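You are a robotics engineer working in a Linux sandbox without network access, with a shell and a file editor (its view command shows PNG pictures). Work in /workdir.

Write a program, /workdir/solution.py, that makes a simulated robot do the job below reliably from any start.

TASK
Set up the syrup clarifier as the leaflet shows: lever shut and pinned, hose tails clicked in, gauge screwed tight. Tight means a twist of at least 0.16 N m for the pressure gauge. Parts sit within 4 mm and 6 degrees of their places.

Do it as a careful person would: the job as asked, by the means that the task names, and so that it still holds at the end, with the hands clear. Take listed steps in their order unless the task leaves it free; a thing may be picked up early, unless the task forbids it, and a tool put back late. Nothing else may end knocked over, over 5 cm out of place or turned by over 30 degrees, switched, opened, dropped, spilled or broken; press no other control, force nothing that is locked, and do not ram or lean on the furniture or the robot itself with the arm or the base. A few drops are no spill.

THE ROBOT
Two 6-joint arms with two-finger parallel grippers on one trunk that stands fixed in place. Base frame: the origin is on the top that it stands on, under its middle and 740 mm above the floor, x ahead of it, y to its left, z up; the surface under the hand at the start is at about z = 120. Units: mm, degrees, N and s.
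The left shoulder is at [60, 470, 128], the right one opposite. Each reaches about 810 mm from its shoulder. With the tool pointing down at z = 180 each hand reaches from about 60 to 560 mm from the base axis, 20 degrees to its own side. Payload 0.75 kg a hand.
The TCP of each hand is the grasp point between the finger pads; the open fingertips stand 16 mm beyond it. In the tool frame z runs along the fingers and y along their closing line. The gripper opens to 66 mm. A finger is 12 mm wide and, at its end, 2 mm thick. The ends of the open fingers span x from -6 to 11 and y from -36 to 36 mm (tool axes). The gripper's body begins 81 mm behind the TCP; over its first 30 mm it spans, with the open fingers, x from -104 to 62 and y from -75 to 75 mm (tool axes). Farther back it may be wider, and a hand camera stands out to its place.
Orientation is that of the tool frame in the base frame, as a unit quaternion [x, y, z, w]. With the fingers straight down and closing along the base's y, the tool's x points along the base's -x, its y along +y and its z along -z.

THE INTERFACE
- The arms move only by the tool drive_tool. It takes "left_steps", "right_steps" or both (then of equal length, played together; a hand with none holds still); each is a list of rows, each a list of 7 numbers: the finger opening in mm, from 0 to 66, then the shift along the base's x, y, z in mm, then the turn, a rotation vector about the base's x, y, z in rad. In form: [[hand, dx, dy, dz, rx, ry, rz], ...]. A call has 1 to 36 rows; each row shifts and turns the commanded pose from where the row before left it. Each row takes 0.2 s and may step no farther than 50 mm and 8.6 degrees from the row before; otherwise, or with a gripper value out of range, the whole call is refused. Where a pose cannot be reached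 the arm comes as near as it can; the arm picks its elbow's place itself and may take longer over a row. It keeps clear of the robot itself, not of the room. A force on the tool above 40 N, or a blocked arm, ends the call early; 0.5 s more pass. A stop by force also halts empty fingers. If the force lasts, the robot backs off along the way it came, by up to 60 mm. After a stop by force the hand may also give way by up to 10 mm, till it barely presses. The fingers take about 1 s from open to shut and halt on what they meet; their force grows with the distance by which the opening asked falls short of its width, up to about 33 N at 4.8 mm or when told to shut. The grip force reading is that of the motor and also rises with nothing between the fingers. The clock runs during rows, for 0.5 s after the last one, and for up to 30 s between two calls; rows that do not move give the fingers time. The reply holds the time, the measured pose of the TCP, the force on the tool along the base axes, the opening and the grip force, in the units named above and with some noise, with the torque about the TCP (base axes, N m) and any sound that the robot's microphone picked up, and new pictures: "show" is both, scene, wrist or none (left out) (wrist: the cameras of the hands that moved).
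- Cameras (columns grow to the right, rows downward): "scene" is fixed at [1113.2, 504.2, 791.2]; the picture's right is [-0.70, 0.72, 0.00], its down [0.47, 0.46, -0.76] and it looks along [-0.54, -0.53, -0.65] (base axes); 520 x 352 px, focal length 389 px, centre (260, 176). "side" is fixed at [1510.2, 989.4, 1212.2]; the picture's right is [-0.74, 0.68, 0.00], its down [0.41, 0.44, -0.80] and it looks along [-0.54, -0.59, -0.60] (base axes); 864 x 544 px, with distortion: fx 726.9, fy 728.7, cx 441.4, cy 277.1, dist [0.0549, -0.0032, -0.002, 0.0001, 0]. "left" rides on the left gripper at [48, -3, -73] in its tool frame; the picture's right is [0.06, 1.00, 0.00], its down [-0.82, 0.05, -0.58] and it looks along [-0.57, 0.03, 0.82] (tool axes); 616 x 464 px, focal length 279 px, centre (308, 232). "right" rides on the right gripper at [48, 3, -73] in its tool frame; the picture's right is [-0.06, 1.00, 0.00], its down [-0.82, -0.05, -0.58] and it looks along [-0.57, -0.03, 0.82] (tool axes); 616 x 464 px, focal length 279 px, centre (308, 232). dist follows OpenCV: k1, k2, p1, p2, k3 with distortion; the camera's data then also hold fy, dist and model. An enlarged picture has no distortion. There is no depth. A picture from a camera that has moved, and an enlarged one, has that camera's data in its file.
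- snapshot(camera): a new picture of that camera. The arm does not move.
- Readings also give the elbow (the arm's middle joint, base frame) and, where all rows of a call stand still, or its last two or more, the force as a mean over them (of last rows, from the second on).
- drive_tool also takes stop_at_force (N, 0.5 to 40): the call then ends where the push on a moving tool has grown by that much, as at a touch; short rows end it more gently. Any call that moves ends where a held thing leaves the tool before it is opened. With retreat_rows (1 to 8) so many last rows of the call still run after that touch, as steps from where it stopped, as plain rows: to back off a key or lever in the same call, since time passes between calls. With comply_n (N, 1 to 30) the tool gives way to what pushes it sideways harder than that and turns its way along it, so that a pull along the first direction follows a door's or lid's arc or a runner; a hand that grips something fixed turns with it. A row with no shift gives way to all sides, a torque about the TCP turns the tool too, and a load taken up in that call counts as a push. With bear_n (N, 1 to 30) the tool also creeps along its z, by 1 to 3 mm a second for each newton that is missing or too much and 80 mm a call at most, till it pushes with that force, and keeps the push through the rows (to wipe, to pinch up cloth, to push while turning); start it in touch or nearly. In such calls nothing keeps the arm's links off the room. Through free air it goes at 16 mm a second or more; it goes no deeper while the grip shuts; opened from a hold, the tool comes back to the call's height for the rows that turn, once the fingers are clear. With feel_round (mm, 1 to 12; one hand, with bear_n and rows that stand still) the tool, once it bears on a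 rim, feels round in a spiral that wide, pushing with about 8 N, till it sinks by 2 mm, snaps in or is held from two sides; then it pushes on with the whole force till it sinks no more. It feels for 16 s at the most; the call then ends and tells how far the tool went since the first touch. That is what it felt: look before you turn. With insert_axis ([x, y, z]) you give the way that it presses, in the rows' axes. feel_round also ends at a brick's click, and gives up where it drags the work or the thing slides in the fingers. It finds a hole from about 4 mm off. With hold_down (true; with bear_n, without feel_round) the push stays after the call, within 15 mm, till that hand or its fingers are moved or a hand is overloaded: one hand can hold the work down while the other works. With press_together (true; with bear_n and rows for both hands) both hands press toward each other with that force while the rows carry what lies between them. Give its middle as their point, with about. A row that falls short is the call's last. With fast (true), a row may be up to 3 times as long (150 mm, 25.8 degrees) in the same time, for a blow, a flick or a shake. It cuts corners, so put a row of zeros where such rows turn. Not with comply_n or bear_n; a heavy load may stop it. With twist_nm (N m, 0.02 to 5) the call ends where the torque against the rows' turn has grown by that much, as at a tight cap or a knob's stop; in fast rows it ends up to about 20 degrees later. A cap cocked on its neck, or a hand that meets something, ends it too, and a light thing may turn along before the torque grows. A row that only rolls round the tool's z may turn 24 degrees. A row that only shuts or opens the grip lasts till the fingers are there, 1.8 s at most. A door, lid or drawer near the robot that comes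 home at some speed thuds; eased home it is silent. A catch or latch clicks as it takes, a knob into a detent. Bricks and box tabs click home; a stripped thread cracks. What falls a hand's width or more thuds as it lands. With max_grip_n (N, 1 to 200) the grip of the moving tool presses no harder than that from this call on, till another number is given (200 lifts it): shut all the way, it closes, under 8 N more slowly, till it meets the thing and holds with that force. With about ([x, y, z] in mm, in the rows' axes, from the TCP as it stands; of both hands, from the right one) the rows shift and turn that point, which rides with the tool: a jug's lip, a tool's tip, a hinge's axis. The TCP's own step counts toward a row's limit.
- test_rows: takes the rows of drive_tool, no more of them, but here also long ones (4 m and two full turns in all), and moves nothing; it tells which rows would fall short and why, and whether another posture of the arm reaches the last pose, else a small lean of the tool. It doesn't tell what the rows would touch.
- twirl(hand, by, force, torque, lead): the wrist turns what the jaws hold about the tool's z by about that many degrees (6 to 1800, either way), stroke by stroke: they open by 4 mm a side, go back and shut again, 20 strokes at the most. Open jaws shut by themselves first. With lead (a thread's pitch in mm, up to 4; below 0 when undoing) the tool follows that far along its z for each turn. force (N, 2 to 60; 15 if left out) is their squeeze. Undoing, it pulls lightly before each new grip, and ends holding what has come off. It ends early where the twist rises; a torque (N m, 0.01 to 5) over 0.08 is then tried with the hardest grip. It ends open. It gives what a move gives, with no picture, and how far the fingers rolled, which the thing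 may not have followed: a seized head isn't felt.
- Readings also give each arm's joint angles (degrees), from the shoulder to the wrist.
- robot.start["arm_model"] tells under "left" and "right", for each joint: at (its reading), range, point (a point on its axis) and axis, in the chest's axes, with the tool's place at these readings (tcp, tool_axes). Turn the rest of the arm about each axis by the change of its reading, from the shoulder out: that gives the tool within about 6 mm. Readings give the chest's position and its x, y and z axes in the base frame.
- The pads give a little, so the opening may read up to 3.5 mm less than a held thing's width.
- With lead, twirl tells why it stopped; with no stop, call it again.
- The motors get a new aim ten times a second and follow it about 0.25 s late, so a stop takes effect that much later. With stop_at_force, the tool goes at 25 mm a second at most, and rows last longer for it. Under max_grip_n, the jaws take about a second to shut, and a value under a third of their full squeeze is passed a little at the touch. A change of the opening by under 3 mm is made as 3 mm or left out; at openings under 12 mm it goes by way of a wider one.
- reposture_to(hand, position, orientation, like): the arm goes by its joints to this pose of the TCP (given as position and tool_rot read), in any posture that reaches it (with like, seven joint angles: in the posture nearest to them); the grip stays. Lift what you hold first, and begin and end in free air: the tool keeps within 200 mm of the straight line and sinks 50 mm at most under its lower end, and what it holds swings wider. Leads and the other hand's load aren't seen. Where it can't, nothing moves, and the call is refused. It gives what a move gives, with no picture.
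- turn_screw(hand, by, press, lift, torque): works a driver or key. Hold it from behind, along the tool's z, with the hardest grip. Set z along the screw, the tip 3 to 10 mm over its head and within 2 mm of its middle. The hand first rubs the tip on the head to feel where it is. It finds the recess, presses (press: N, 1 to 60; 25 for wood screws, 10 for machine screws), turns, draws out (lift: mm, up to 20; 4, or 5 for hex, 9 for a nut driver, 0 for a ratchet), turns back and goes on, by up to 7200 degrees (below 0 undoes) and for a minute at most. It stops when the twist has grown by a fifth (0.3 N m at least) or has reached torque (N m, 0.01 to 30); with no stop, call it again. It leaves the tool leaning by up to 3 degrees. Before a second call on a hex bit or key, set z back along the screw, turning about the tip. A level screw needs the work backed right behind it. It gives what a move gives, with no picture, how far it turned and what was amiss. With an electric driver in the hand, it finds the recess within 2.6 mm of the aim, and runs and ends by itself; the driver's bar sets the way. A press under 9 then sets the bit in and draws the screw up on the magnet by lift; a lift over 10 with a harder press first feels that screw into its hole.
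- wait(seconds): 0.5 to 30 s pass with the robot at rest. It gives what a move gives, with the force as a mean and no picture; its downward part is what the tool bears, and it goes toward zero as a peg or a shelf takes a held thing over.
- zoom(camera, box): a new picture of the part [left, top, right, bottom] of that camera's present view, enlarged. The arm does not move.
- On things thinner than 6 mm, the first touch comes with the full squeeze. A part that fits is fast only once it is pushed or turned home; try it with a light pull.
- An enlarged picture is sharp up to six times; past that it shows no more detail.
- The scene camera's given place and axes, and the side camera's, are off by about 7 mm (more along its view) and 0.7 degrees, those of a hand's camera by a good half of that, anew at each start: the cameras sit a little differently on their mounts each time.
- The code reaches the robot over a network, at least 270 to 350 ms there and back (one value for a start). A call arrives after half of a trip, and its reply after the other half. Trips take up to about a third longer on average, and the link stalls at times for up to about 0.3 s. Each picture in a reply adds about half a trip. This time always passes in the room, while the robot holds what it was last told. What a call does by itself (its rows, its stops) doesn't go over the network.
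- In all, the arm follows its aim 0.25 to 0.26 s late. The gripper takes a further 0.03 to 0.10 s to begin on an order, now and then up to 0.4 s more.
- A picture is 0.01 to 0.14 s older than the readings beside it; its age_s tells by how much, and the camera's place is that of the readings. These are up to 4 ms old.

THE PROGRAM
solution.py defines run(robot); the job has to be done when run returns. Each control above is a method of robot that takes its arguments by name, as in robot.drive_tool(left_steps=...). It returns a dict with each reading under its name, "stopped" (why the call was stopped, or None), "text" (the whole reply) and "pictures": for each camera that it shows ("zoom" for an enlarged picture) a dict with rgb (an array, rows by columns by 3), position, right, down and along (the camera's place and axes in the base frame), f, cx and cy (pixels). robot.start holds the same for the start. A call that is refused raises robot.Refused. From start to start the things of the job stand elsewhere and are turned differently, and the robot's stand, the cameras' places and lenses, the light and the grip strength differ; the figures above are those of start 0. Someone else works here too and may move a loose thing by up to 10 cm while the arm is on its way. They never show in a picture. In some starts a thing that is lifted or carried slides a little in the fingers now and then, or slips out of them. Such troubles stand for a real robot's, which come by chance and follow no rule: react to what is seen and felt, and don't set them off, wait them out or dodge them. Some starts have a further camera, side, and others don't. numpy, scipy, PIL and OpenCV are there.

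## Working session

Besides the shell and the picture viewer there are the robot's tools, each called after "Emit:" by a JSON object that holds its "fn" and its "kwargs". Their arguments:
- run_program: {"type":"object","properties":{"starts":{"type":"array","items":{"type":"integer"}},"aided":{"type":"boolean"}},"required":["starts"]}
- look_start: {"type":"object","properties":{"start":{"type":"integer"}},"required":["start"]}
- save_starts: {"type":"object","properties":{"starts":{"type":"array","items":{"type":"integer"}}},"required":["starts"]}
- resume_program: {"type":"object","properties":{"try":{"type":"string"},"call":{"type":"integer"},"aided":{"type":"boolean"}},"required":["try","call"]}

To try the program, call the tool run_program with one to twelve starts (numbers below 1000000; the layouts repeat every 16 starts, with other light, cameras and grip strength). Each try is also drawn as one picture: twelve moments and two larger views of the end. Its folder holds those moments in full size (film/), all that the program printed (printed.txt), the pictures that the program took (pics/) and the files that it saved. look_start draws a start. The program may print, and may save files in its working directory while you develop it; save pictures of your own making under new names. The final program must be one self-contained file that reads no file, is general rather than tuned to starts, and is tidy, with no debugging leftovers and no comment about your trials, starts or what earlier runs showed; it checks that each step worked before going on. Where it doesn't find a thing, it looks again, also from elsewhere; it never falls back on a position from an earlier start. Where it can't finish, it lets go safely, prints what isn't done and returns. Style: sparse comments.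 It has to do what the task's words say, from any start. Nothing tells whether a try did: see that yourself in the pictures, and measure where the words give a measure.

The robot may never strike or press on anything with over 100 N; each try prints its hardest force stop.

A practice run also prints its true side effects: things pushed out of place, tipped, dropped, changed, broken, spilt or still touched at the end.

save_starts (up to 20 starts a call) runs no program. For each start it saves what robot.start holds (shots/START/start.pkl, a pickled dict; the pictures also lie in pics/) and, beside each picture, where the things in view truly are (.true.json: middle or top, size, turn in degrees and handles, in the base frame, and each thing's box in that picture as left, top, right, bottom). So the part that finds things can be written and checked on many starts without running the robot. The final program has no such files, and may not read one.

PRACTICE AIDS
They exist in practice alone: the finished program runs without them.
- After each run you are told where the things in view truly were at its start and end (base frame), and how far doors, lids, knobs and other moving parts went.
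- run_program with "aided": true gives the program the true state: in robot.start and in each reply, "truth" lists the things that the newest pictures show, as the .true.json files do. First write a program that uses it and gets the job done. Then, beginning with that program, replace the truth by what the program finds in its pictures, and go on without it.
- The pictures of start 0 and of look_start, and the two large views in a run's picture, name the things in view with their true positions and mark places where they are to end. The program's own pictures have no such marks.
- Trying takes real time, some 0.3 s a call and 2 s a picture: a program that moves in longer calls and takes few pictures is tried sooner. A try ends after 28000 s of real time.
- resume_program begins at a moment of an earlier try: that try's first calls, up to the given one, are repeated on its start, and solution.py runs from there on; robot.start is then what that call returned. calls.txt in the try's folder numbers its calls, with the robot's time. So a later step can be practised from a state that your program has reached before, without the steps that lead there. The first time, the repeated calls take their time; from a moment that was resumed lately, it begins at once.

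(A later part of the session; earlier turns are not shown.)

```bash
cd /workdir; cat src/c_vision.py src/d_arms.py
```

```text
# ---------------------------------------------------------------- pictures


class View:
    """A picture with the pose of its camera."""

    def __init__(self, camera, picture):
        self.camera, self.rgb = camera, np.asarray(picture['rgb'])
        self.image = cv2.GaussianBlur(self.rgb.astype(np.float32), (0, 0), 0.7)
        self.image *= np.clip(120 / self.image.mean(), 0.8, 2.0)
        self.f, self.centre = picture['f'], np.array([picture['cx'], picture['cy']]) - 0.5
        self.size = np.array(self.rgb.shape[1::-1])
        self.given = at(*picture['position'])
        axes = np.stack([picture['right'], picture['down'], picture['along']], 1)
        self.given[:3, :3] = Rotation.from_matrix(axes).as_matrix()
        self.pose, self.hands = self.given, []

    def project(self, points):
        X = apply(inv(self.pose), points)
        return X[..., :2] / np.maximum(X[..., 2:], 1) * self.f + self.centre

    def shows(self, points, others=()):
        u = self.project(points)
        ok = ((u > 3) & (u < self.size - 4)).all(1)
        for shape, T, margin in [(*o, 0.8) for o in self.hands] + [(*o, -0.4) for o in others]:
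            if ok.any():
                U = inv(T)
                ok[ok] = ~shape.hides(apply(U, self.pose[:3, 3]), apply(U, points[ok]), margin)
        return ok

    def outline(self, shape, T, others=()):
        """The shape's edge points that this view shows, with their pixels and normals."""
        i = shape.visible(apply(inv(T), self.pose[:3, 3]))
        i = i[self.shows(apply(T, shape.points[i]), others)]
        points = apply(T, shape.points[i])
        u = self.project(points)
        t = self.project(apply(T, shape.points[i] + 0.1 * shape.along[i])) - u
        ok = norm(t) * norm(points - self.pose[:3, 3]) / self.f > 0.02
        t = t[ok] / norm(t[ok])[:, None]
        return i[ok], u[ok], np.c_[-t[:, 1], t[:, 0]]

    def edges(self, u, normal, radius):
        """For each pixel, how far along its normal the likeliest edge lies, and its weight."""
        step = 0.5 if radius < 8 else 1.0
        s = np.arange(-radius - 1, radius + 1.01, step)
        profile = 0
        for k in (-1.5, 0, 1.5):
            grid = (u[:, None] + normal[:, None] * s[:, None] + normal[:, None, ::-1] * (k, -k)).astype(np.float32)
            profile = profile + cv2.remap(self.image, grid, None, cv2.INTER_LINEAR, borderMode=cv2.BORDER_REPLICATE)
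        k = int(1 / step)
        s, g = s[k:-k], norm(profile[:, 2 * k:] - profile[:, :-2 * k]) / 3
        peak = np.zeros(g.shape, bool)
        peak[:, 1:-1] = (g[:, 1:-1] >= g[:, :-2]) & (g[:, 1:-1] > g[:, 2:])
        score = np.where(peak & (g > 10), g / (g + 25) * np.exp(-0.5 * (s / (0.6 * radius)) ** 2), 0)
        i, j = np.arange(len(u)), np.clip(score.argmax(1), 1, len(s) - 2)
        a, b, c = g[i, j - 1], g[i, j], g[i, j + 1]
        offset = s[j] + step * np.clip(0.5 * (a - c) / np.minimum(a - 2 * b + c, -1e-6), -0.5, 0.5)
        return offset, np.where(score[i, j] > 0, b / (b + 25), 0)

    def slopes(self, T, points, normal):
        """How each point moves along its normal under a small twist of the shape."""
        V = inv(self.pose) @ T
        X = apply(V, points)
        g = (np.c_[normal, -(normal * X[:, :2]).sum(1) / X[:, 2]] * self.f / X[:, 2:]) @ V[:3, :3]
        return np.c_[g, np.radians(np.cross(points, g))]

    def level(self, z, xs, ys):
        """The picture laid on the plane at height z."""
        X, Y = np.meshgrid(xs, ys, indexing='ij')
        u = self.project(np.stack([X, Y, np.full(X.shape, z)], -1)).astype(np.float32)
        return cv2.remap(self.image, u, None, cv2.INTER_LINEAR, borderMode=cv2.BORDER_REPLICATE)


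def colour_score(image, colour):
    r, g, b = np.moveaxis(image, -1, 0)
    total = r + g + b + 30
    score = {'red': lambda: ((r - np.maximum(g, b)) / total - 0.15) / 0.15,
             'blue': lambda: ((b - np.maximum(r, g)) / total - 0.08) / 0.12,
             'yellow': lambda: ((np.minimum(r, g) - b) / total - 0.1) / 0.1,
             'green': lambda: ((g - np.maximum(r, b)) / total - 0.06) / 0.08,
             'white': lambda: (image.min(-1) / (image.max(-1) + 10) - 0.7) / 0.12 * (total > 360),
             'black': lambda: (110 - image.max(-1)) / 45}[colour]()
    return np.clip(score, 0, 1).astype(np.float32)


def edge_scores(image):
    """How clearly an edge of each of twelve directions passes each pixel."""
    gx, gy = (cv2.Sobel(image, cv2.CV_32F, *d) / 4 for d in ((1, 0), (0, 1)))
    a, b, c = (gx * gx).sum(2), (gy * gy).sum(2), (gx * gy).sum(2)
    strength, angle = np.sqrt(a + b), 0.5 * np.arctan2(2 * c, a - b)
    scores = []
    for k in range(12):
        e = (strength / (strength + 25) * np.abs(np.cos(angle - k * np.pi / 12)) ** 16).astype(np.float32)
        e = cv2.GaussianBlur(cv2.dilate(e, np.ones((3, 3))), (0, 0), 1.0)
        scores.append(e - 0.7 * cv2.GaussianBlur(e, (0, 0), 6))
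    return scores


def direction_bin(nx, ny):
    return np.round(np.arctan2(ny, nx) / (np.pi / 12)).astype(int) % 12


def some(indices, count):
    return np.random.RandomState(0).permutation(indices)[:count]


def search(shape, views, region, heights=(0,), cell=2.0, count=1, yaws=range(0, 360, 4)):
    """The likeliest upright poses in the region (x0, x1, y0, y1), by top edges and colours."""
    top = (np.abs(shape.along[:, 2]) < 0.1) & (shape.face1[:, 2] + shape.face2[:, 2] > 0.5)
    top = some(np.flatnonzero(top), 250)
    marks = {}
    for p in shape.pieces:
        if p.colour:
            corners = np.r_[p.low, p.high]
            corners = corners[corners[:, 2] > corners[:, 2].max() - 1.5]
            marks.setdefault(p.colour, []).extend(0.5 * (corners[::1 + len(corners) // 6] + corners.mean(0)))
    pad = int(norm(shape.points[:, :2]).max() / cell) + 2
    xs, ys = (np.arange(a - pad * cell, b + pad * cell, cell) for a, b in (region[:2], region[2:]))
    nx, ny = len(xs) - 2 * pad, len(ys) - 2 * pad
    maps = {}

    def layer(z, kind):
        z = 3 * round(z / 3)
        if (z, kind) not in maps:
            images = [v.level(z, xs, ys) for v in views]
            if isinstance(kind, str):
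                maps[z, kind] = np.mean([cv2.blur(colour_score(i, kind), (3, 3)) for i in images], 0)
            else:
                for k, e in enumerate(np.mean([edge_scores(i) for i in images], 0)):
                    maps[z, k] = e
        return maps[z, kind]

    found = []
    for height, yaw in itertools.product(heights, yaws):
        T = at(z=height) @ rz(yaw)
        along = shape.along[top] @ T[:3, :3].T
        groups = [(shape.points[top], direction_bin(along[:, 0], -along[:, 1]), 3.0 / len(top))]
        groups += [(m, [c] * len(m), 1.0 / len(m) / len(marks)) for c, m in marks.items()]
        score = np.zeros((nx, ny), np.float32)
        for points, kinds, weight in groups:
            part = np.zeros_like(score)
            for (x, y, z), kind in zip(apply(T, points), kinds):
                i, j = pad + round(x / cell), pad + round(y / cell)
                part += layer(z, kind)[i:i + nx, j:j + ny]
            score += weight * part
        i, j = np.unravel_index(score.argmax(), score.shape)
        found.append((float(score[i, j]), at(xs[i + pad], ys[j + pad]) @ T))
    best = []
    for score, T in sorted(found, key=lambda f: -f[0]):
        if len(best) < count and all(norm(untwist(inv(U) @ T)) > 20 for _, U in best):
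            best.append((score, T))
    return best


def align(shape, T, view, spread, others=(), reach=40):
    """A first match in one view, by sliding the outline over the picture."""
    i, u, normal = view.outline(shape, T, others)
    if len(i) < 12:
        return T
    k = some(len(i), 400)
    i, u, bins = i[k], u[k], direction_bin(normal[k, 0], normal[k, 1])
    maps = [np.pad(e, reach + 80) for e in edge_scores(view.image)]
    best = (-np.inf, u)
    for angle, scale in itertools.product((-4, -2, 0, 2, 4), (0.95, 1, 1.05)):
        v = (u - u.mean(0)) @ rz(angle)[:2, :2].T * scale + u.mean(0)
        corners = v.round().astype(int) + 80
        score = sum(maps[b][y:y + 2 * reach + 1, x:x + 2 * reach + 1] for (x, y), b in zip(corners, bins))
        y, x = np.unravel_index(score.argmax(), score.shape)
        if score[y, x] > best[0]:
            best = score[y, x], v + (x - reach, y - reach)
    start = T
    for _ in range(4):
        miss = (best[1] - view.project(apply(T, shape.points[i]))).T.ravel()
        J = np.concatenate([view.slopes(T, shape.points[i], np.tile(e, (len(i), 1))) for e in np.eye(2)])
        prior = np.linalg.inv(spread)
        T = T @ twist(np.linalg.solve(J.T @ J / len(J) + prior, J.T @ miss / len(J) - prior @ untwist(inv(start) @ T)))
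    return T


def fit(shape, T, views, spread, others=(), radii=(8, 6, 4, 3, 2.5)):
    """Refines a pose by the edges in the views. Gives it, the information on it, and the share of edges met."""
    start, prior = T, np.linalg.inv(spread)
    for radius in radii:
        rows = []
        for view in views:
            i, u, normal = view.outline(shape, T, others)
            if len(i):
                rows.append(np.c_[view.slopes(T, shape.points[i], normal), np.stack(view.edges(u, normal, radius), 1)])
        if sum(map(len, rows)) < 12:
            return start, np.zeros((6, 6)), 0.0
        rows = np.concatenate(rows)
        J, miss, weight = rows[:, :6], rows[:, 6], rows[:, 7] / radius ** 2 * 2
        x, sofar = np.zeros(6), untwist(inv(start) @ T)
        for _ in range(5):
            w = weight / (1 + ((miss - J @ x) / (0.3 * radius)) ** 2) ** 2
            information = J.T @ (J * w[:, None])
            x = np.linalg.solve(information + prior, J.T @ (w * miss) - prior @ sofar)
        T = T @ twist(x)
    return T, information, float(np.mean((np.abs(miss - J @ x) < 0.4 * radii[-1]) & (weight > 0)))


def spread_of(*deviations):
    return np.diag(np.square(np.array(deviations, float)))


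# ---------------------------------------------------------------- arms

SHOULDERS = {'left': np.array([60.0, 470.0, 128.0]), 'right': np.array([60.0, -470.0, 128.0])}
UPPER_ARM, CRANK, FOREARM = np.hypot(300, 60), np.degrees(np.arctan2(60, 300)), 300.0


class Trouble(Exception):
    """A step did not work."""


def forward(side, q):
    elbow = at(*SHOULDERS[side]) @ rz(q[0]) @ ry(q[1]) @ at(60, 0, 300)
    return elbow @ ry(q[2]) @ at(z=FOREARM) @ rz(q[3]) @ ry(q[4]) @ rz(q[5]) @ at(z=200)


def inverse(side, T):
    w = T[:3, 3] - 200 * T[:3, 2] - SHOULDERS[side]
    bend = np.arccos(np.clip((w @ w - UPPER_ARM ** 2 - FOREARM ** 2) / (2 * UPPER_ARM * FOREARM), -1, 1))
    lift = np.arctan2(norm(w[:2]), w[2]) - np.arctan2(FOREARM * np.sin(bend), UPPER_ARM + FOREARM * np.cos(bend))
    q = [bearing(w), np.degrees(lift) - CRANK, np.degrees(bend) + CRANK]
    M = (rz(q[0]) @ ry(q[1] + q[2])).T[:3, :3] @ T[:3, :3]
    return np.array(q + [bearing(M[:2, 2]), tilt_of(M), bearing((-M[2, 0], M[2, 1]))])


def strain(side, T):
    """Zero for an easy posture, one at the limit of what the arm should do."""
    q = inverse(side, T)
    reach = norm(T[:3, 3] - 200 * T[:3, 2] - SHOULDERS[side])
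    spans = [(reach, 545, 592), (-reach, -280, -200), (q[1], 50, 65), (abs(q[3]), 80, 150),
             (q[4], 100, 120), (-q[4], -30, -14), (abs(q[5]), 140, 168)]
    return max(0, *((value - easy) / (limit - easy) for value, easy, limit in spans))


class Calibration:
    """A Kalman filter over the joints' offsets, the cameras' mounts and the places of the large things."""
    PARTS = {'left': slice(0, 6), 'left camera': slice(6, 12), 'right': slice(12, 18), 'right camera': slice(18, 24),
             'scene camera': slice(24, 30), 'press': slice(30, 33), 'rack': slice(33, 36), 'tray': slice(36, 39)}

    def __init__(self, start):
        arm = [1.2, 0.6, 0.7, 2, 2, 2.5] + [4, 4, 5, 0.45, 0.45, 0.45]
        self.x, self.P = np.zeros(39), spread_of(*arm, *arm, 8, 8, 14, 0.8, 0.8, 0.8, *[1] * 9)
        self.mounts = {s: inv(read_pose(start, s)) @ View(s, start['pictures'][s]).given for s in SHOULDERS}

    def __getitem__(self, name):
        return self.x[self.PARTS[name]]

    def tool(self, view, x):
        q = inverse(view.camera, view.given @ inv(self.mounts[view.camera]))
        return forward(view.camera, q + x[self.PARTS[view.camera]])

    def camera(self, view, x):
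        base = self.tool(view, x) @ self.mounts[view.camera] if view.camera in SHOULDERS else view.given
        return base @ twist(x[self.PARTS[view.camera + ' camera']])

    def seen(self, view, name, x):
        return inv(self.camera(view, x)) @ (self.tool(view, x) if name == 'fingers' else flat(*x[self.PARTS[name]]))

    def loosen(self, name, mm, degrees, place=None):
        k = self.PARTS[name]
        self.P[k, k] += spread_of(mm, mm, degrees)
        if place is not None:
            self.x[k] = place[0, 3], place[1, 3], yaw_of(place)

    def slopes(self, view, name):
        back = inv(self.seen(view, name, self.x))
        return np.array([untwist(back @ self.seen(view, name, self.x + e)) for e in np.eye(39) * 0.01]).T / 0.01

    def spread(self, view, name):
        J = self.slopes(view, name)
        return J @ self.P @ J.T + spread_of(0.5, 0.5, 0.5, 0.15, 0.15, 0.15)

    def update(self, view, name, seen, information):
        """Takes in a pose seen from a camera; a large surprise means that the thing was moved."""
        noise = np.linalg.inv(information + 1e-4 * np.eye(6)) + spread_of(0.45, 0.45, 0.45, 0.13, 0.13, 0.1)
        J, miss = self.slopes(view, name), untwist(inv(self.seen(view, name, self.x)) @ seen)
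        surprise = lambda: miss @ np.linalg.solve(J @ self.P @ J.T + noise, miss)
        if surprise() > 25 and name != 'fingers':
            self.loosen(name, 3, 1)
        if surprise() > 60:
            return False
        start = self.x
        for _ in range(2):
            J, miss = self.slopes(view, name), untwist(inv(self.seen(view, name, self.x)) @ seen)
            gain = self.P @ J.T @ np.linalg.inv(J @ self.P @ J.T + noise)
            self.x = start + gain @ (miss + J @ (self.x - start))
        rest = np.eye(39) - gain @ J
        self.P = rest @ self.P @ rest.T + gain @ noise @ gain.T
        return True


def read_pose(readings, side):
    T = at(*readings[side + '_position'])
    T[:3, :3] = Rotation.from_quat(readings[side + '_tool_rot']).as_matrix()
    return T


class Arm:
    """One arm, in true poses: it allows for the joints' offsets, play and sag."""

    def __init__(self, cell, side):
        self.cell, self.side = cell, side
        self.command = read_pose(cell.readings, side)
        self.aim, self.play, self.trim = self.joints, np.zeros(6), np.zeros(6)
        self.opening, self.load = 66.0, None

    @property
    def joints(self):
        return inverse(self.side, read_pose(self.cell.readings, self.side)) + self.cell.calibration[self.side]

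    @property
    def pose(self):
        return forward(self.side, self.joints)

    @property
    def width(self):
        return self.cell.readings[self.side + '_width']

    @property
    def force(self):
        return np.array(self.cell.readings[self.side + '_ft_force'])

    def radial(self, point):
        return bearing(np.asarray(point)[:2] - SHOULDERS[self.side][:2])

    def row(self, q):
        self.play = np.clip(self.play + (q - self.aim) / 0.15, -1, 1)
        self.aim = q
        out = norm((apply(forward(self.side, q), (0, 0, -110)) - SHOULDERS[self.side])[:2]) / 600
        play = np.array([0.12, 0.2 + 0.6 * out, 0.3, 0.2, 0.2, 0.2])
        sag = np.array([0, 1.5 * out - 0.15, 0.45, 0, 0, 0])
        T = forward(self.side, q - self.cell.calibration[self.side] + play * self.play - sag + self.trim)
        step = np.r_[T[:3, 3] - self.command[:3, 3], np.radians(untwist(T @ inv(self.command))[3:])]
        self.command = T
        return [float(v) for v in (self.opening, *step)]

    def halt(self):
        self.command = read_pose(self.cell.readings, self.side)
        self.aim, self.play, self.trim = self.joints, np.zeros(6), np.zeros(6)

    def line(self, T, step=10.0, start=None):
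        start = forward(self.side, self.aim) if start is None else start
        x = untwist(inv(start) @ T)
        n = int(max(norm(x[:3]), norm(x[3:]) * 5) / step) + 1
        return [inverse(self.side, start @ twist(x * (i + 1) / n)) for i in range(n)]

    def sweep(self, corners, step=28.0):
        """Joint waypoints through the corners, slower at both ends."""
        fine = np.concatenate([np.linspace(a, b, 16)[1:] for a, b in zip(corners, corners[1:])])
        fine = np.r_[corners[:1], fine]
        poses = [forward(self.side, q) for q in fine]
        steps = [untwist(inv(a) @ b) for a, b in zip(poses, poses[1:])]
        way = np.r_[0, np.cumsum([max(norm(x[:3]), norm(x[3:]) * 4.5) + 1e-6 for x in steps])]
        weights = np.ones(int(way[-1] / step) + 2)
        weights[[0, -1]] = 0.5
        marks = np.cumsum(weights) / weights.sum() * way[-1]
        return list(np.stack([np.interp(marks, way, fine[:, j]) for j in range(6)], 1))

    def move(self, T, step=10.0, **options):
        return self.cell.drive({self: self.line(T, step)}, **options)

    def settle(self, T, point=(0, 0, 10), within=0.8, tries=4):
        """Trims the command till the given point of the tool lies where the pose T puts it."""
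        goal = inverse(self.side, T)
        for _ in range(tries):
            miss = goal - self.joints
            if norm(apply(T, point) - apply(self.pose, point)) < within and np.abs(miss).max() < 1.0:
                break
            way = np.where(np.abs(miss) > (0.04, 0.15, 0.15, 0.15, 0.15, 0.15), np.sign(miss), self.play)
            self.trim += np.clip(0.8 * miss, -3, 3)
            self.aim, self.play = goal, way
            self.cell.drive({self: [goal]})
        return norm(apply(T, point) - apply(self.pose, point))

    def grip(self, opening, **options):
        self.opening = float(opening)
        self.cell.call('drive_tool', **{self.side + '_steps': [[self.opening, 0, 0, 0, 0, 0, 0]] * 2}, **options)
        return self.width
```

```bash
cd /workdir; cat src/e_cell.py src/z_trace.py dev/harness.py dev/build.py; cat notes_starts.txt; cat solution.py
```

```text
# ---------------------------------------------------------------- the robot and what it knows of the table

REGIONS = {'press': (340, 720, -240, 200), 'rack': (340, 720, -540, -140), 'tray': (320, 740, 140, 540)}
PARKED = {'left': at(300, 480, 290) @ leaning(0, 5), 'right': at(300, -450, 290) @ leaning(0, 5)}


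class Cell:
    def __init__(self, robot):
        self.robot, self.readings = robot, dict(robot.start)
        self.calibration = Calibration(robot.start)
        self.scene = View('scene', robot.start['pictures']['scene'])
        self.left, self.right = Arm(self, 'left'), Arm(self, 'right')
        self.shapes = {}
        # Each part: its shape, what carries it (None for the table) and its pose there.
        self.parts = {'press': (PRESS, 'press', at()), 'rack': (RACK, 'rack', at()), 'tray': (TRAY, 'tray', at()),
                      'lever': (LEVER, 'press', at(*PIVOT) @ rz(LEVER_OPEN)), 'gauge': (GAUGE, 'tray', TRAY_SEATS['gauge'])}
        self.parts.update({c: (TAILS[c], 'tray', TRAY_SEATS[c]) for c in SOCKETS})
        self.parts.update({f'{kind} {i}': (PLATES[kind], 'rack', rack_slot(i)) for i, kind in enumerate(RACKED)})

    def call(self, tool, **arguments):
        reply = getattr(self.robot, tool)(**arguments)
        self.readings.update(reply)
        return reply

    def drive(self, ways, **options):
        """Plays joint waypoints for one arm or both. Gives why it was stopped, if it was."""
        count = max(map(len, ways.values()))
        for first in range(0, count, 36):
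            span = range(first, min(count, first + 36))
            rows = {arm.side + '_steps': [arm.row(way[min(i, len(way) - 1)]) for i in span] for arm, way in ways.items()}
            stopped = self.call('drive_tool', **rows, **options)['stopped']
            if stopped:
                for arm in ways:
                    arm.halt()
                return stopped
        return None

    def frame(self, name):
        if name in SHOULDERS:
            return getattr(self, name).pose
        return at() if name is None else flat(*self.calibration[name])

    def where(self, name):
        _, carrier, T = self.parts[name]
        return self.frame(carrier) @ T

    def put(self, name, carrier, T=None):
        T = self.where(name) if T is None else T
        self.parts[name] = (self.parts[name][0], carrier, inv(self.frame(carrier)) @ T)

    def hand(self, width):
        key = 2 * round(width / 2)
        if key not in self.shapes:
            self.shapes[key] = hand_shape(key)
        return self.shapes[key]

    def whole(self, carrier):
        """One shape for a large thing with all that it carries."""
        on = [(shape, T) for shape, c, T in self.parts.values() if c == carrier]
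        key = (carrier, b''.join(T.tobytes() for _, T in on))
        if key not in self.shapes:
            self.shapes[key] = Shape([p for shape, T in on for p in moved(T, shape.pieces)])
        return self.shapes[key]

    def things(self, *but):
        return [(shape, self.where(name)) for name, (shape, carrier, _) in self.parts.items()
                if name not in but and carrier not in but]

    def obstacles(self, arm, *but):
        other = self.right if arm is self.left else self.left
        return self.things(arm.side, *but) + [(self.hand(other.width), other.pose)]

    def room(self, arm, T, obstacles, width=None, limit=25.0):
        gap = clearance(self.hand(arm.opening if width is None else width), T, obstacles, limit)
        for shape, carrier, U in self.parts.values():
            if carrier == arm.side:
                gap = clearance(shape, T @ U, obstacles, gap)
        return gap

    # -------- moving

    def travel(self, arm, T, opening=None):
        """Goes to the pose by the lowest way that keeps clear of everything."""
        obstacles, start, goal = self.obstacles(arm), arm.aim, inverse(arm.side, T)
        arm.opening = arm.opening if opening is None else float(opening)
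        up = np.array([0, -1.0, 0, 0, 0, 0])
        ends = [self.room(arm, forward(arm.side, q), obstacles, limit=40) for q in (start, goal)]
        best = (-np.inf, None)
        for a, b in sorted(itertools.product((0, 6, 13, 22), repeat=2), key=sum):
            way = arm.sweep([start] + [q + k * up for q, k in ((start, a), (goal, b)) if k] + [goal])
            spare = np.inf
            for i, q in enumerate(way):
                wanted = min(30, ends[0] + 4 * i - 1, ends[1] + 4 * (len(way) - 2 - i) - 1)
                spare = min(spare, self.room(arm, forward(arm.side, q), obstacles, limit=30) - wanted)
                if spare < best[0]:
                    break
            if spare > best[0]:
                best = spare, way
            if spare >= 0:
                break
        arm.trim = np.zeros(6)
        stopped = self.drive({arm: best[1]})
        if stopped:
            raise Trouble(f'the {arm.side} arm was stopped on its way: {stopped}')

    def park(self, arm):
        if norm(untwist(inv(arm.pose) @ PARKED[arm.side])) > 40:
            self.travel(arm, PARKED[arm.side])

    # -------- looking

    def picture(self, camera, target=None, radius=None):
        """A new view, enlarged to a ball of that radius round the target if one is given."""
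        arm = getattr(self, camera) if camera in SHOULDERS else None
        zoom = 1
        if target is not None:
            view = self.scene if arm is None else View(camera, self.robot.start['pictures'][camera])
            view.pose = self.calibration.camera(view, self.calibration.x) if arm is None else self.eye(arm, arm.pose)
            zoom = min(6.0, view.size[1] * norm(target - view.pose[:3, 3]) / view.f / (2 * radius))
        if zoom > 1.2:
            half = view.size / zoom / 2
            u = np.clip(view.project(target), half, view.size - half)
            view = View(camera, self.call('zoom', camera=camera, box=np.r_[u - half, u + half].tolist())['pictures']['zoom'])
        else:
            view = View(camera, self.call('snapshot', camera=camera)['pictures'][camera])
        view.pose = self.calibration.camera(view, self.calibration.x)
        view.hands = [(self.hand(a.width), a.pose) for a in (self.left, self.right) if a is not arm]
        if arm:
            view.hands.append((Shape(self.hand(arm.width).pieces[5:], 20), self.calibration.tool(view, self.calibration.x)))
        return view

    def eye(self, arm, T):
        return T @ self.calibration.mounts[arm.side] @ twist(self.calibration[arm.side + ' camera'])

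    def replace(self, view):
        """Brings a view's pose up to date with the calibration."""
        view.pose = self.calibration.camera(view, self.calibration.x)
        if view.camera in SHOULDERS:
            view.hands[-1] = (view.hands[-1][0], self.calibration.tool(view, self.calibration.x))
        return view

    def observe(self, view, name):
        """Finds a large thing near its known place, and learns from that. Gives whether it was there."""
        shape, T, others = self.whole(name), self.frame(name), self.things(name)
        spread = 4 * self.calibration.spread(self.replace(view), name)
        doubt = np.sqrt(spread.diagonal()[:3].max()) * view.f / norm(T[:3, 3] - view.pose[:3, 3])
        for wide in (doubt > 6, True):
            wider = spread + spread_of(4, 4, 0, 0, 0, 1.5) * wide
            U = align(shape, T, view, wider, others, reach=int(np.clip(1.5 * doubt, 24, 50))) if wide else T
            U, information, share = fit(shape, U, [view], wider, others)
            trace('observe', name, view.camera, wide, share, untwist(inv(T) @ U))
            if share > 0.5 and self.calibration.update(view, name, inv(view.pose) @ U, information):
                self.replace(view)
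                return True
        return False

    def find(self, name):
        """Looks for a large thing all over its part of the table."""
        x0, x1, y0, y1 = REGIONS[name]
        view = self.picture('scene', np.array([(x0 + x1) / 2, (y0 + y1) / 2, 60]), 250)
        for score, T in search(self.whole(name), [view], REGIONS[name], count=2):
            self.calibration.loosen(name, 6, 3, T)
            trace('find', name, score, self.calibration[name])
            if self.observe(view, name):
                return True
        return False

    def outlooks(self, arm, target, distance, tilts=(10, 25, 40, 55), turns=(-40, -20, 0, 20, 40), rolls=(0, 70, -70, 150, -150),
                 off_axis=22):
        """Tool poses from which the hand's camera sees the target."""
        for tilt, aside, roll in itertools.product(tilts, turns, rolls):
            T = leaning(arm.radial(target) + aside, tilt, roll)
            T = at(*(target - apply(self.eye(arm, T), ry(0)[:3, :3] @ rx(35 - off_axis)[:3, 2] * distance))) @ T
            if strain(arm.side, T) < 1:
                yield T

    def study(self, arm, name, target, count, taken):
        """Looks at a large thing from postures unlike those taken so far."""
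        obstacles = self.obstacles(arm)
        poses = [T for T in self.outlooks(arm, target, 250) if self.room(arm, T, obstacles, limit=50) >= 45]
        views = []
        for _ in range(count):
            if not poses:
                break
            novelty = lambda T: min(norm((inverse(arm.side, T) - q) * (2, 2, 1, 1, 1, 0.4)) for q in taken)
            first = lambda T: -abs(inverse(arm.side, T)[5]) - 30 * strain(arm.side, T)
            T = max(poses, key=novelty if taken else first)
            taken.append(inverse(arm.side, T))
            self.travel(arm, T)
            view = self.picture(arm.side)
            if self.observe(view, name):
                views.append(view)
        return views

    def find_fingers(self, arm):
        view = self.picture(arm.side)
        view.hands = []
        shape, T = finger_ends(arm.width), self.calibration.tool(view, self.calibration.x)
        spread = self.calibration.spread(view, 'fingers')
        T = align(shape, T, view, spread, reach=40)
        T, information, share = fit(shape, T, [view], spread)
        trace('fingers', share, untwist(inv(arm.pose) @ T))
        return share > 0.4 and self.calibration.update(view, 'fingers', inv(view.pose) @ T, information * 0.1)

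    def survey(self):
        for arm in (self.left, self.right):
            high = at(z=max(0, 330 - arm.pose[2, 3])) @ arm.pose
            self.drive({arm: arm.sweep([arm.aim, inverse(arm.side, high), inverse(arm.side, PARKED[arm.side])])})
            T = read_pose(self.readings, arm.side)
            self.call('reposture_to', hand=arm.side, position=T[:3, 3].tolist(),
                      orientation=Rotation.from_matrix(T[:3, :3]).as_quat().tolist())
            arm.halt()
            arm.command = T
            self.find_fingers(arm)
        for name in REGIONS:
            if not self.find(name):
                raise Trouble(f'the {name} is not to be seen')
        view = self.picture('scene', np.array([260, 50, 110.0]), 330)
        self.parts['leaflet'] = (LEAFLET, None, search(LEAFLET, [view], (120, 360, -200, 250), cell=3, yaws=range(50, 132, 2))[0][1])
        T, _, share = fit(LEAFLET, self.where('leaflet'), [view], spread_of(8, 8, 1, 0.3, 0.3, 3), self.things('leaflet'))
        trace('leaflet', share, untwist(T))
        self.put('leaflet', None, T)
        for arm, name, middle in ((self.right, 'rack', (0, 0, 90)), (self.left, 'tray', (-40, 0, 20))):
            taken = []
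            self.study(arm, name, apply(self.frame(name), middle), 4, taken)
            self.study(arm, 'press', apply(self.frame('press'), (24, -12, 90)), 3, taken)
            self.park(arm)


def trace(*items):
    with np.printoptions(suppress=True, precision=2, linewidth=200):
        print(*(round(i, 2) if isinstance(i, float) else i for i in items))
import pickle, copy, traceback, time, os
import lib
from lib import *
class Spy:
    """Counts calls, logs them, and remembers the last truth."""
    def __init__(s,robot,n=0):
        s._r=robot; s.start=robot.start; s.Refused=robot.Refused; s.n=n; s.log=[]; s.cell=None; s.truth={}; s.verbose=False; s.pics=[]
    def __getattr__(s,name):
        f=getattr(s._r,name)
        def g(**k):
            r=f(**k); s.n+=1
            for t in r.get('truth',[]) or []: s.truth[t['name']]=t
            c=s.cell
            if r.get('stopped') or s.verbose: print('   call',s.n,name,{a:b for a,b in k.items() if 'steps' not in a},r['text'][:600].replace('\n',' | ') if s.verbose else r['stopped'])
            if c and 't' in r:
                s.log.append(dict(n=s.n,name=name,k={a:b for a,b in k.items() if 'steps' not in a},sides=[h for h in SHOULDERS if h+'_steps' in k],r={a:b for a,b in r.items() if a not in('pictures','truth')},
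                   **{h:dict(cmd=getattr(c,h).command.copy(),play=getattr(c,h).play.copy(),aim=getattr(c,h).aim.copy(),trim=getattr(c,h).trim.copy()) for h in SHOULDERS}))
            return r
        return g
def save(cell,name):
    r=cell.robot; sh=cell.shapes; cell.robot=None; cell.shapes={}
    pickle.dump((cell,r.n,r.start),open(f'ck_{name}.pkl','wb')); cell.robot=r; cell.shapes=sh
    print('CHECKPOINT',name,'call',r.n,'t',cell.readings['t'])
def begin(robot,path=None,cls=None):
    cls=cls or getattr(lib,'Job',Cell)
    if path:
        cell,n,start=pickle.load(open(path,'rb')); spy=Spy(robot,n); spy.start=start; cell.robot=spy; cell.__class__=cls
        for k,(sh,c,T) in cell.parts.items():
            new={'press':PRESS,'rack':RACK,'tray':TRAY,'lever':LEVER,'gauge':GAUGE,'leaflet':LEAFLET,'pin':PIN,'pan':getattr(lib,'PAN',None),**TAILS}.get(k) or PLATES[k.split()[0]]
            cell.parts[k]=(new,c,T)
    else:
        spy=Spy(robot); cell=cls(spy)
    spy.cell=cell
    old=cell.picture
    return cell
def finish(cell):
    pickle.dump(cell.robot.log,open('log.pkl','wb'))
def overlay(view,items,k=2,col=(255,0,255)):
    im=cv2.resize(view.rgb,None,fx=k,fy=k,interpolation=cv2.INTER_CUBIC)
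    for j,(m,T) in enumerate(items):
        i,u,n=view.outline(m,T,items[:j]+items[j+1:])
        for a,b in zip(u,n):
            a=(a+.5)*k-.5; t=np.array([b[1],-b[0]])*1.2
            cv2.line(im,tuple(((a-t)*16).astype(int)),tuple(((a+t)*16).astype(int)),col,1,cv2.LINE_AA,4)
    return im
def shot(name,view,items,k=1.5):
    cv2.imwrite(name+'.png',overlay(view,items,k)[...,::-1])
import glob
s=''.join(open(f).read() for f in sorted(glob.glob('/workdir/src/*.py')))
open('/workdir/dev/lib.py','w').write(s.rstrip()+'\n')
START 0 [327.4, 132.5, 266.3] [328.8, -715.8, 255.6] [0.0, -0.1, 128.0] [1.0, 0.0004, 0.0] [1113.2  504.2  791.2] 389.2 279.2 279.2 ['scene', 'right', 'left', 'side'] [60.0, 470.0, 0.0]
    0 {'name': 'drip pan', 'centre': [501.0, 220.0, 31.0], 'size': [67.0, 153.0, 40.0], 'yaw': 44.0, 'tilt': 0}
    0 {'name': 'end plate', 'centre': [560.0, -411.0, 80.0], 'size': [14.0, 140.0, 122.0], 'yaw': 90.0, 'tilt': 0}
    0 {'name': 'filter pad', 'centre': [560.0, -277.0, 80.0], 'size': [4.0, 140.0, 122.0], 'yaw': 90.0, 'tilt': 0}
< truncated lines 287-418 >
...tre': [558.0, -398.0, 80.0], 'size': [16.0, 140.0, 122.0], 'yaw': 97.0, 'tilt': 0}
    8 {'name': 'hose tail', 'centre': [545.0, 295.0, 53.0], 'size': [19.0, 19.0, 46.0], 'yaw': 90.0, 'tilt': 0}
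    8 {'name': 'hose tail', 'centre': [595.0, 295.0, 53.0], 'size': [19.0, 19.0, 46.0], 'yaw': 90.0, 'tilt': 0}
    8 {'name': 'lock pin', 'centre': [672.0, 348.0, 21.0], 'size': [16.0, 16.0, 42.0], 'yaw': -37.0, 'tilt': 0}
    8 {'name': 'pressure gauge', 'centre': [485.0, 295.0, 65.0], 'size': [42.0, 20.0, 63.0], 'yaw': 90.0, 'tilt': 0}
    8 {'name': 'ribbed plate', 'centre': [562.0, -431.0, 80.0], 'size': [10.0, 140.0, 122.0], 'yaw': 97.0, 'tilt': 0}
    8 {'name': 'syrup clarifier', 'centre': [491.0, -41.0, 71.0], 'size': [238.0, 175.0, 142.0], 'yaw': -93.0, 'tilt': 0}
START 9 [326.2, 133.6, 266.7] [326.6, -717.6, 259.8] [0.1, 0.2, 128.1] [1.0, 0.0004, 0.0] [1012.4 -763.9  927.8] 483.6 279.2 279.2 ['scene', 'right', 'left', 'side'] [60.0, 470.0, 0.0]
    9 {'name': 'drip pan', 'centre': [500.0, 199.0, 31.0], 'size': [67.0, 153.0, 40.0], 'yaw': -123.0, 'tilt': 0}
    9 {'name': 'end plate', 'centre': [537.0, -406.0, 80.0], 'size': [14.0, 140.0, 122.0], 'yaw': 90.0, 'tilt': 0}
    9 {'name': 'filter pad', 'centre': [535.0, -239.0, 80.0], 'size': [4.0, 140.0, 122.0], 'yaw': 90.0, 'tilt': 0}
    9 {'name': 'filter pad', 'centre': [535.0, -205.0, 80.0], 'size': [4.0, 140.0, 122.0], 'yaw': 90.0, 'tilt': 0}
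    9 {'name': 'filter pad', 'centre': [535.0, -172.0, 80.0], 'size': [4.0, 140.0, 122.0], 'yaw': 90.0, 'tilt': 0}
    9 {'name': 'filter pad', 'centre': [536.0, -272.0, 80.0], 'size': [4.0, 140.0, 122.0], 'yaw': 90.0, 'tilt': 0}
    9 {'name': 'hollow frame', 'centre': [536.0, -339.0, 80.0], 'size': [16.0, 140.0, 122.0], 'yaw': 90.0, 'tilt': 0}
    9 {'name': 'hollow frame', 'centre': [536.0, -306.0, 80.0], 'size': [16.0, 140.0, 122.0], 'yaw': 90.0, 'tilt': 0}
    9 {'name': 'hose tail', 'centre': [518.0, 343.0, 53.0], 'size': [19.0, 19.0, 46.0], 'yaw': 90.0, 'tilt': 0}
    9 {'name': 'hose tail', 'centre': [568.0, 343.0, 53.0], 'size': [19.0, 19.0, 46.0], 'yaw': 90.0, 'tilt': 0}
    9 {'name': 'lock pin', 'centre': [646.0, 310.0, 21.0], 'size': [16.0, 16.0, 42.0], 'yaw': -103.0, 'tilt': 0}
    9 {'name': 'pressure gauge', 'centre': [458.0, 343.0, 65.0], 'size': [42.0, 20.0, 63.0], 'yaw': 90.0, 'tilt': 0}
    9 {'name': 'ribbed plate', 'centre': [536.0, -373.0, 80.0], 'size': [10.0, 140.0, 122.0], 'yaw': 90.0, 'tilt': 0}
    9 {'name': 'syrup clarifier', 'centre': [534.0, -22.0, 71.0], 'size': [238.0, 175.0, 142.0], 'yaw': -3.0, 'tilt': 0}
START 10 [335.0, 111.4, 267.2] [317.5, -727.3, 258.1] [-0.1, -0.1, 128.1] [1.0, 0.0004, 0.0] [1013.   461.1  913.6] 381.8 279.2 279.2 ['scene', 'right', 'left', 'side'] [60.0, 470.0, 0.0]
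    10 {'name': 'drip pan', 'centre': [545.0, 211.0, 31.0], 'size': [67.0, 153.0, 40.0], 'yaw': 79.0, 'tilt': 0}
    10 {'name': 'end plate', 'centre': [525.0, -454.0, 80.0], 'size': [14.0, 140.0, 122.0], 'yaw': 93.0, 'tilt': 0}
    10 {'name': 'filter pad', 'centre': [512.0, -220.0, 80.0], 'size': [4.0, 140.0, 122.0], 'yaw': 93.0, 'tilt': 0}
    10 {'name': 'filter pad', 'centre': [514.0, -254.0, 80.0], 'size': [4.0, 140.0, 122.0], 'yaw': 93.0, 'tilt': 0}
    10 {'name': 'filter pad', 'centre': [515.0, -287.0, 80.0], 'size': [4.0, 140.0, 122.0], 'yaw': 93.0, 'tilt': 0}
    10 {'name': 'filter pad', 'centre': [517.0, -321.0, 80.0], 'size': [4.0, 140.0, 122.0], 'yaw': 93.0, 'tilt': 0}
    10 {'name': 'hollow frame', 'centre': [519.0, -354.0, 80.0], 'size': [16.0, 140.0, 122.0], 'yaw': 93.0, 'tilt': 0}
    10 {'name': 'hollow frame', 'centre': [521.0, -388.0, 80.0], 'size': [16.0, 140.0, 122.0], 'yaw': 93.0, 'tilt': 0}
    10 {'name': 'hose tail', 'centre': [547.0, 307.0, 53.0], 'size': [19.0, 19.0, 46.0], 'yaw': 79.0, 'tilt': 0}
    10 {'name': 'hose tail', 'centre': [596.0, 297.0, 53.0], 'size': [19.0, 19.0, 46.0], 'yaw': 79.0, 'tilt': 0}
    10 {'name': 'lock pin', 'centre': [516.0, 358.0, 19.0], 'size': [16.0, 16.0, 42.0], 'yaw': 27.0, 'tilt': 90}
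    10 {'name': 'pressure gauge', 'centre': [488.0, 319.0, 65.0], 'size': [42.0, 20.0, 63.0], 'yaw': 79.0, 'tilt': 0}
    10 {'name': 'ribbed plate', 'centre': [523.0, -421.0, 80.0], 'size': [10.0, 140.0, 122.0], 'yaw': 93.0, 'tilt': 0}
    10 {'name': 'syrup clarifier', 'centre': [528.0, 4.0, 71.0], 'size': [238.0, 175.0, 142.0], 'yaw': 166.0, 'tilt': 0}
START 11 [337.1, 104.6, 266.6] [320.3, -725.1, 259.2] [0.1, -0.1, 128.0] [1.0, 0.0004, 0.0] [  756.2 -1034.1   790.1] 476.4 279.2 279.2 ['scene', 'right', 'left', 'side'] [60.0, 470.0, 0.0]
    11 {'name': 'drip pan', 'centre': [607.0, 174.0, 29.0], 'size': [67.0, 153.0, 40.0], 'yaw': 91.0, 'tilt': 14}
    11 {'name': 'end plate', 'centre': [527.0, -421.0, 80.0], 'size': [14.0, 140.0, 122.0], 'yaw': 86.0, 'tilt': 0}
    11 {'name': 'filter pad', 'centre': [538.0, -288.0, 80.0], 'size': [4.0, 140.0, 122.0], 'yaw': 86.0, 'tilt': 0}
    11 {'name': 'filter pad', 'centre': [540.0, -254.0, 80.0], 'size': [4.0, 140.0, 122.0], 'yaw': 86.0, 'tilt': 0}
    11 {'name': 'filter pad', 'centre': [543.0, -221.0, 80.0], 'size': [4.0, 140.0, 122.0], 'yaw': 86.0, 'tilt': 0}
    11 {'name': 'filter pad', 'centre': [545.0, -187.0, 80.0], 'size': [4.0, 140.0, 122.0], 'yaw': 86.0, 'tilt': 0}
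    11 {'name': 'hollow frame', 'centre': [532.0, -354.0, 80.0], 'size': [16.0, 140.0, 122.0], 'yaw': 86.0, 'tilt': 0}
    11 {'name': 'hollow frame', 'centre': [535.0, -321.0, 80.0], 'size': [16.0, 140.0, 122.0], 'yaw': 86.0, 'tilt': 0}
    11 {'name': 'hose tail', 'centre': [543.0, 334.0, 53.0], 'size': [19.0, 19.0, 46.0], 'yaw': 86.0, 'tilt': 0}
    11 {'name': 'hose tail', 'centre': [592.0, 331.0, 53.0], 'size': [19.0, 19.0, 46.0], 'yaw': 86.0, 'tilt': 0}
    11 {'name': 'lock pin', 'centre': [445.0, 342.0, 21.0], 'size': [16.0, 16.0, 42.0], 'yaw': -86.0, 'tilt': 0}
    11 {'name': 'pressure gauge', 'centre': [483.0, 339.0, 65.0], 'size': [42.0, 20.0, 63.0], 'yaw': 86.0, 'tilt': 0}
    11 {'name': 'ribbed plate', 'centre': [530.0, -388.0, 80.0], 'size': [10.0, 140.0, 122.0], 'yaw': 86.0, 'tilt': 0}
    11 {'name': 'syrup clarifier', 'centre': [518.0, -18.0, 71.0], 'size': [238.0, 175.0, 142.0], 'yaw': -172.0, 'tilt': 0}
START 12 [321.2, 146.2, 266.4] [340.7, -701.6, 257.3] [0.2, -0.1, 128.1] [1.0, 0.0, 0.0] [1208.   397.4  823.1] 459.8 279.2 279.2 ['scene', 'right', 'left', 'side'] [60.0, 470.0, 0.0]
    12 {'name': 'drip pan', 'centre': [514.0, 300.0, 31.0], 'size': [67.0, 153.0, 40.0], 'yaw': 87.0, 'tilt': 0}
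    12 {'name': 'end plate', 'centre': [551.0, -415.0, 80.0], 'size': [14.0, 140.0, 122.0], 'yaw': 94.0, 'tilt': 0}
    12 {'name': 'filter pad', 'centre': [534.0, -181.0, 80.0], 'size': [4.0, 140.0, 122.0], 'yaw': 94.0, 'tilt': 0}
    12 {'name': 'filter pad', 'centre': [537.0, -214.0, 80.0], 'size': [4.0, 140.0, 122.0], 'yaw': 94.0, 'tilt': 0}
    12 {'name': 'filter pad', 'centre': [539.0, -248.0, 80.0], 'size': [4.0, 140.0, 122.0], 'yaw': 94.0, 'tilt': 0}
    12 {'name': 'filter pad', 'centre': [541.0, -281.0, 80.0], 'size': [4.0, 140.0, 122.0], 'yaw': 94.0, 'tilt': 0}
    12 {'name': 'hollow frame', 'centre': [544.0, -315.0, 80.0], 'size': [16.0, 140.0, 122.0], 'yaw': 94.0, 'tilt': 0}
    12 {'name': 'hollow frame', 'centre': [546.0, -348.0, 80.0], 'size': [16.0, 140.0, 122.0], 'yaw': 94.0, 'tilt': 0}
    12 {'name': 'hose tail', 'centre': [503.0, 396.0, 53.0], 'size': [19.0, 19.0, 46.0], 'yaw': 87.0, 'tilt': 0}
    12 {'name': 'hose tail', 'centre': [553.0, 393.0, 53.0], 'size': [19.0, 19.0, 46.0], 'yaw': 87.0, 'tilt': 0}
    12 {'name': 'lock pin', 'centre': [595.0, 235.0, 21.0], 'size': [16.0, 16.0, 42.0], 'yaw': -143.0, 'tilt': 0}
    12 {'name': 'pressure gauge', 'centre': [444.0, 399.0, 65.0], 'size': [42.0, 20.0, 63.0], 'yaw': 87.0, 'tilt': 0}
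    12 {'name': 'ribbed plate', 'centre': [549.0, -381.0, 80.0], 'size': [10.0, 140.0, 122.0], 'yaw': 94.0, 'tilt': 0}
    12 {'name': 'syrup clarifier', 'centre': [527.0, 21.0, 71.0], 'size': [238.0, 175.0, 142.0], 'yaw': 76.0, 'tilt': 0}
START 13 [322.6, 143.6, 266.2] [346.9, -694.0, 254.4] [-0.1, -0.0, 127.9] [1.0, 0.0004, 0.0] [1468.3  700.6  882.1] 483.6 279.2 279.2 ['scene', 'right', 'left', 'side'] [60.0, 470.0, 0.0]
    13 {'name': 'drip pan', 'centre': [604.0, 236.0, 29.0], 'size': [67.0, 153.0, 40.0], 'yaw': -96.0, 'tilt': 11}
    13 {'name': 'end plate', 'centre': [511.0, -364.0, 80.0], 'size': [14.0, 140.0, 122.0], 'yaw': 86.0, 'tilt': 0}
    13 {'name': 'filter pad', 'centre': [521.0, -231.0, 80.0], 'size': [4.0, 140.0, 122.0], 'yaw': 86.0, 'tilt': 0}
    13 {'name': 'filter pad', 'centre': [523.0, -197.0, 80.0], 'size': [4.0, 140.0, 122.0], 'yaw': 86.0, 'tilt': 0}
    13 {'name': 'filter pad', 'centre': [525.0, -164.0, 80.0], 'size': [4.0, 140.0, 122.0], 'yaw': 86.0, 'tilt': 0}
    13 {'name': 'filter pad', 'centre': [528.0, -131.0, 80.0], 'size': [4.0, 140.0, 122.0], 'yaw': 86.0, 'tilt': 0}
    13 {'name': 'hollow frame', 'centre': [516.0, -298.0, 80.0], 'size': [16.0, 140.0, 122.0], 'yaw': 86.0, 'tilt': 0}
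    13 {'name': 'hollow frame', 'centre': [518.0, -264.0, 80.0], 'size': [16.0, 140.0, 122.0], 'yaw': 86.0, 'tilt': 0}
    13 {'name': 'hose tail', 'centre': [507.0, 388.0, 53.0], 'size': [19.0, 19.0, 46.0], 'yaw': 94.0, 'tilt': 0}
    13 {'name': 'hose tail', 'centre': [557.0, 392.0, 53.0], 'size': [19.0, 19.0, 46.0], 'yaw': 94.0, 'tilt': 0}
    13 {'name': 'lock pin', 'centre': [645.0, 345.0, 8.0], 'size': [16.0, 16.0, 42.0], 'yaw': 170.0, 'tilt': 90}
    13 {'name': 'pressure gauge', 'centre': [447.0, 383.0, 65.0], 'size': [42.0, 20.0, 63.0], 'yaw': 94.0, 'tilt': 0}
    13 {'name': 'ribbed plate', 'centre': [514.0, -331.0, 80.0], 'size': [10.0, 140.0, 122.0], 'yaw': 86.0, 'tilt': 0}
    13 {'name': 'syrup clarifier', 'centre': [541.0, 54.0, 71.0], 'size': [238.0, 175.0, 142.0], 'yaw': 93.0, 'tilt': 0}
START 14 [340.1, 93.2, 266.4] [315.8, -729.2, 259.0] [0.0, 0.1, 127.9] [1.0, 0.0, 0.0] [1109.6  876.2  885.2] 483.6 279.2 279.2 ['scene', 'right', 'left', 'side'] [60.0, 470.0, 0.0]
    14 {'name': 'drip pan', 'centre': [505.0, 250.0, 31.0], 'size': [67.0, 153.0, 40.0], 'yaw': 86.0, 'tilt': 0}
    14 {'name': 'end plate', 'centre': [510.0, -461.0, 80.0], 'size': [14.0, 140.0, 122.0], 'yaw': 90.0, 'tilt': 0}
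    14 {'name': 'filter pad', 'centre': [510.0, -327.0, 80.0], 'size': [4.0, 140.0, 122.0], 'yaw': 90.0, 'tilt': 0}
    14 {'name': 'filter pad', 'centre': [510.0, -294.0, 80.0], 'size': [4.0, 140.0, 122.0], 'yaw': 90.0, 'tilt': 0}
    14 {'name': 'filter pad', 'centre': [510.0, -260.0, 80.0], 'size': [4.0, 140.0, 122.0], 'yaw': 90.0, 'tilt': 0}
    14 {'name': 'filter pad', 'centre': [510.0, -227.0, 80.0], 'size': [4.0, 140.0, 122.0], 'yaw': 90.0, 'tilt': 0}
    14 {'name': 'hollow frame', 'centre': [510.0, -394.0, 80.0], 'size': [16.0, 140.0, 122.0], 'yaw': 90.0, 'tilt': 0}
    14 {'name': 'hollow frame', 'centre': [510.0, -361.0, 80.0], 'size': [16.0, 140.0, 122.0], 'yaw': 90.0, 'tilt': 0}
    14 {'name': 'hose tail', 'centre': [495.0, 346.0, 53.0], 'size': [19.0, 19.0, 46.0], 'yaw': 86.0, 'tilt': 0}
    14 {'name': 'hose tail', 'centre': [545.0, 342.0, 53.0], 'size': [19.0, 19.0, 46.0], 'yaw': 86.0, 'tilt': 0}
    14 {'name': 'lock pin', 'centre': [449.0, 199.0, 21.0], 'size': [16.0, 16.0, 42.0], 'yaw': -105.0, 'tilt': 0}
    14 {'name': 'pressure gauge', 'centre': [435.0, 350.0, 65.0], 'size': [42.0, 20.0, 63.0], 'yaw': 86.0, 'tilt': 0}
    14 {'name': 'ribbed plate', 'centre': [510.0, -428.0, 80.0], 'size': [10.0, 140.0, 122.0], 'yaw': 90.0, 'tilt': 0}
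    14 {'name': 'syrup clarifier', 'centre': [461.0, -36.0, 71.0], 'size': [238.0, 175.0, 142.0], 'yaw': 103.0, 'tilt': 0}
START 15 [279.3, 72.1, 266.6] [306.6, -737.7, 257.1] [0.1, -0.1, 128.0] [1.0, 0.0004, 0.0] [ 952.9  342.7 1033.7] 323.7 279.2 279.2 ['scene', 'right', 'left', 'side'] [60.0, 470.0, 0.0]
    15 {'name': 'drip pan', 'centre': [645.0, 151.0, 30.0], 'size': [67.0, 153.0, 40.0], 'yaw': -85.0, 'tilt': 19}
    15 {'name': 'end plate', 'centre': [547.0, -461.0, 80.0], 'size': [14.0, 140.0, 122.0], 'yaw': 93.0, 'tilt': 0}
    15 {'name': 'filter pad', 'centre': [536.0, -227.0, 80.0], 'size': [4.0, 140.0, 122.0], 'yaw': 93.0, 'tilt': 0}
    15 {'name': 'filter pad', 'centre': [537.0, -260.0, 80.0], 'size': [4.0, 140.0, 122.0], 'yaw': 93.0, 'tilt': 0}
    15 {'name': 'filter pad', 'centre': [539.0, -294.0, 80.0], 'size': [4.0, 140.0, 122.0], 'yaw': 93.0, 'tilt': 0}
    15 {'name': 'filter pad', 'centre': [540.0, -327.0, 80.0], 'size': [4.0, 140.0, 122.0], 'yaw': 93.0, 'tilt': 0}
    15 {'name': 'hollow frame', 'centre': [542.0, -361.0, 80.0], 'size': [16.0, 140.0, 122.0], 'yaw': 93.0, 'tilt': 0}
    15 {'name': 'hollow frame', 'centre': [544.0, -394.0, 80.0], 'size': [16.0, 140.0, 122.0], 'yaw': 93.0, 'tilt': 0}
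    15 {'name': 'hose tail', 'centre': [506.0, 293.0, 53.0], 'size': [19.0, 19.0, 46.0], 'yaw': 95.0, 'tilt': 0}
    15 {'name': 'hose tail', 'centre': [556.0, 297.0, 53.0], 'size': [19.0, 19.0, 46.0], 'yaw': 95.0, 'tilt': 0}
    15 {'name': 'lock pin', 'centre': [502.0, 323.0, 19.0], 'size': [16.0, 16.0, 42.0], 'yaw': 114.0, 'tilt': 90}
    15 {'name': 'pressure gauge', 'centre': [446.0, 288.0, 65.0], 'size': [42.0, 20.0, 63.0], 'yaw': 95.0, 'tilt': 0}
    15 {'name': 'ribbed plate', 'centre': [545.0, -428.0, 80.0], 'size': [10.0, 140.0, 122.0], 'yaw': 93.0, 'tilt': 0}
    15 {'name': 'syrup clarifier', 'centre': [557.0, -43.0, 71.0], 'size': [238.0, 175.0, 142.0], 'yaw': 24.0, 'tilt': 0}
import sys; sys.path.insert(0,'/workdir/dev')
from harness import *
def run(robot):
    c=begin(robot); V=[]
    try:
        c.survey(); save(c,'survey')
        trace(c.calibration.x)
        a=c.left; obs=c.obstacles(a)
        for name,tg,rad,n in (('pan',np.array([560,229,25.]),95,6),('pin',np.array([388,267,19.]),30,3),('gauge',apply(c.where('gauge'),(0,-15,20)),55,3)):
            P=[T for T in c.outlooks(a,tg,190,tilts=(5,25,45,60),turns=(-80,-50,-25,0,25,50,80),rolls=(0,),off_axis=8) if c.room(a,T,obs,limit=50)>=25]
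            got=[]
            for i in range(n):
                T=max(P,key=lambda T:min([norm(c.eye(a,T)[:3,3]-g) for g in got]+[1e3+T[2,3]])); got.append(c.eye(a,T)[:3,3])
                c.travel(a,T); c.observe(c.picture('left'),'tray'); v=c.picture('left',tg,rad); V.append((name,v))
        pickle.dump((V,c.frame('tray')),open('views.pkl','wb'))
        rs=np.random.RandomState(0)
        for i in range(8):
            p=apply(c.frame('press'),(rs.uniform(-60,60),rs.uniform(-50,50),200))
            T=at(*p)@leaning(a.radial(p)+rs.uniform(-20,20),45)
            c.travel(a,at(z=30)@T); a.move(T,8); o=[apply(a.pose,(0,0,10))-apply(T,(0,0,10))]
            for k in range(4):
                a.settle(T,within=0.3,tries=1); o.append(apply(a.pose,(0,0,10))-apply(T,(0,0,10)))
            for k in range(2):
                T=at(z=-8)@T; a.move(T,4); o.append(apply(a.pose,(0,0,10))-apply(T,(0,0,10)))
            trace(*[x.round(1) for x in o])
    finally: finish(c)
```

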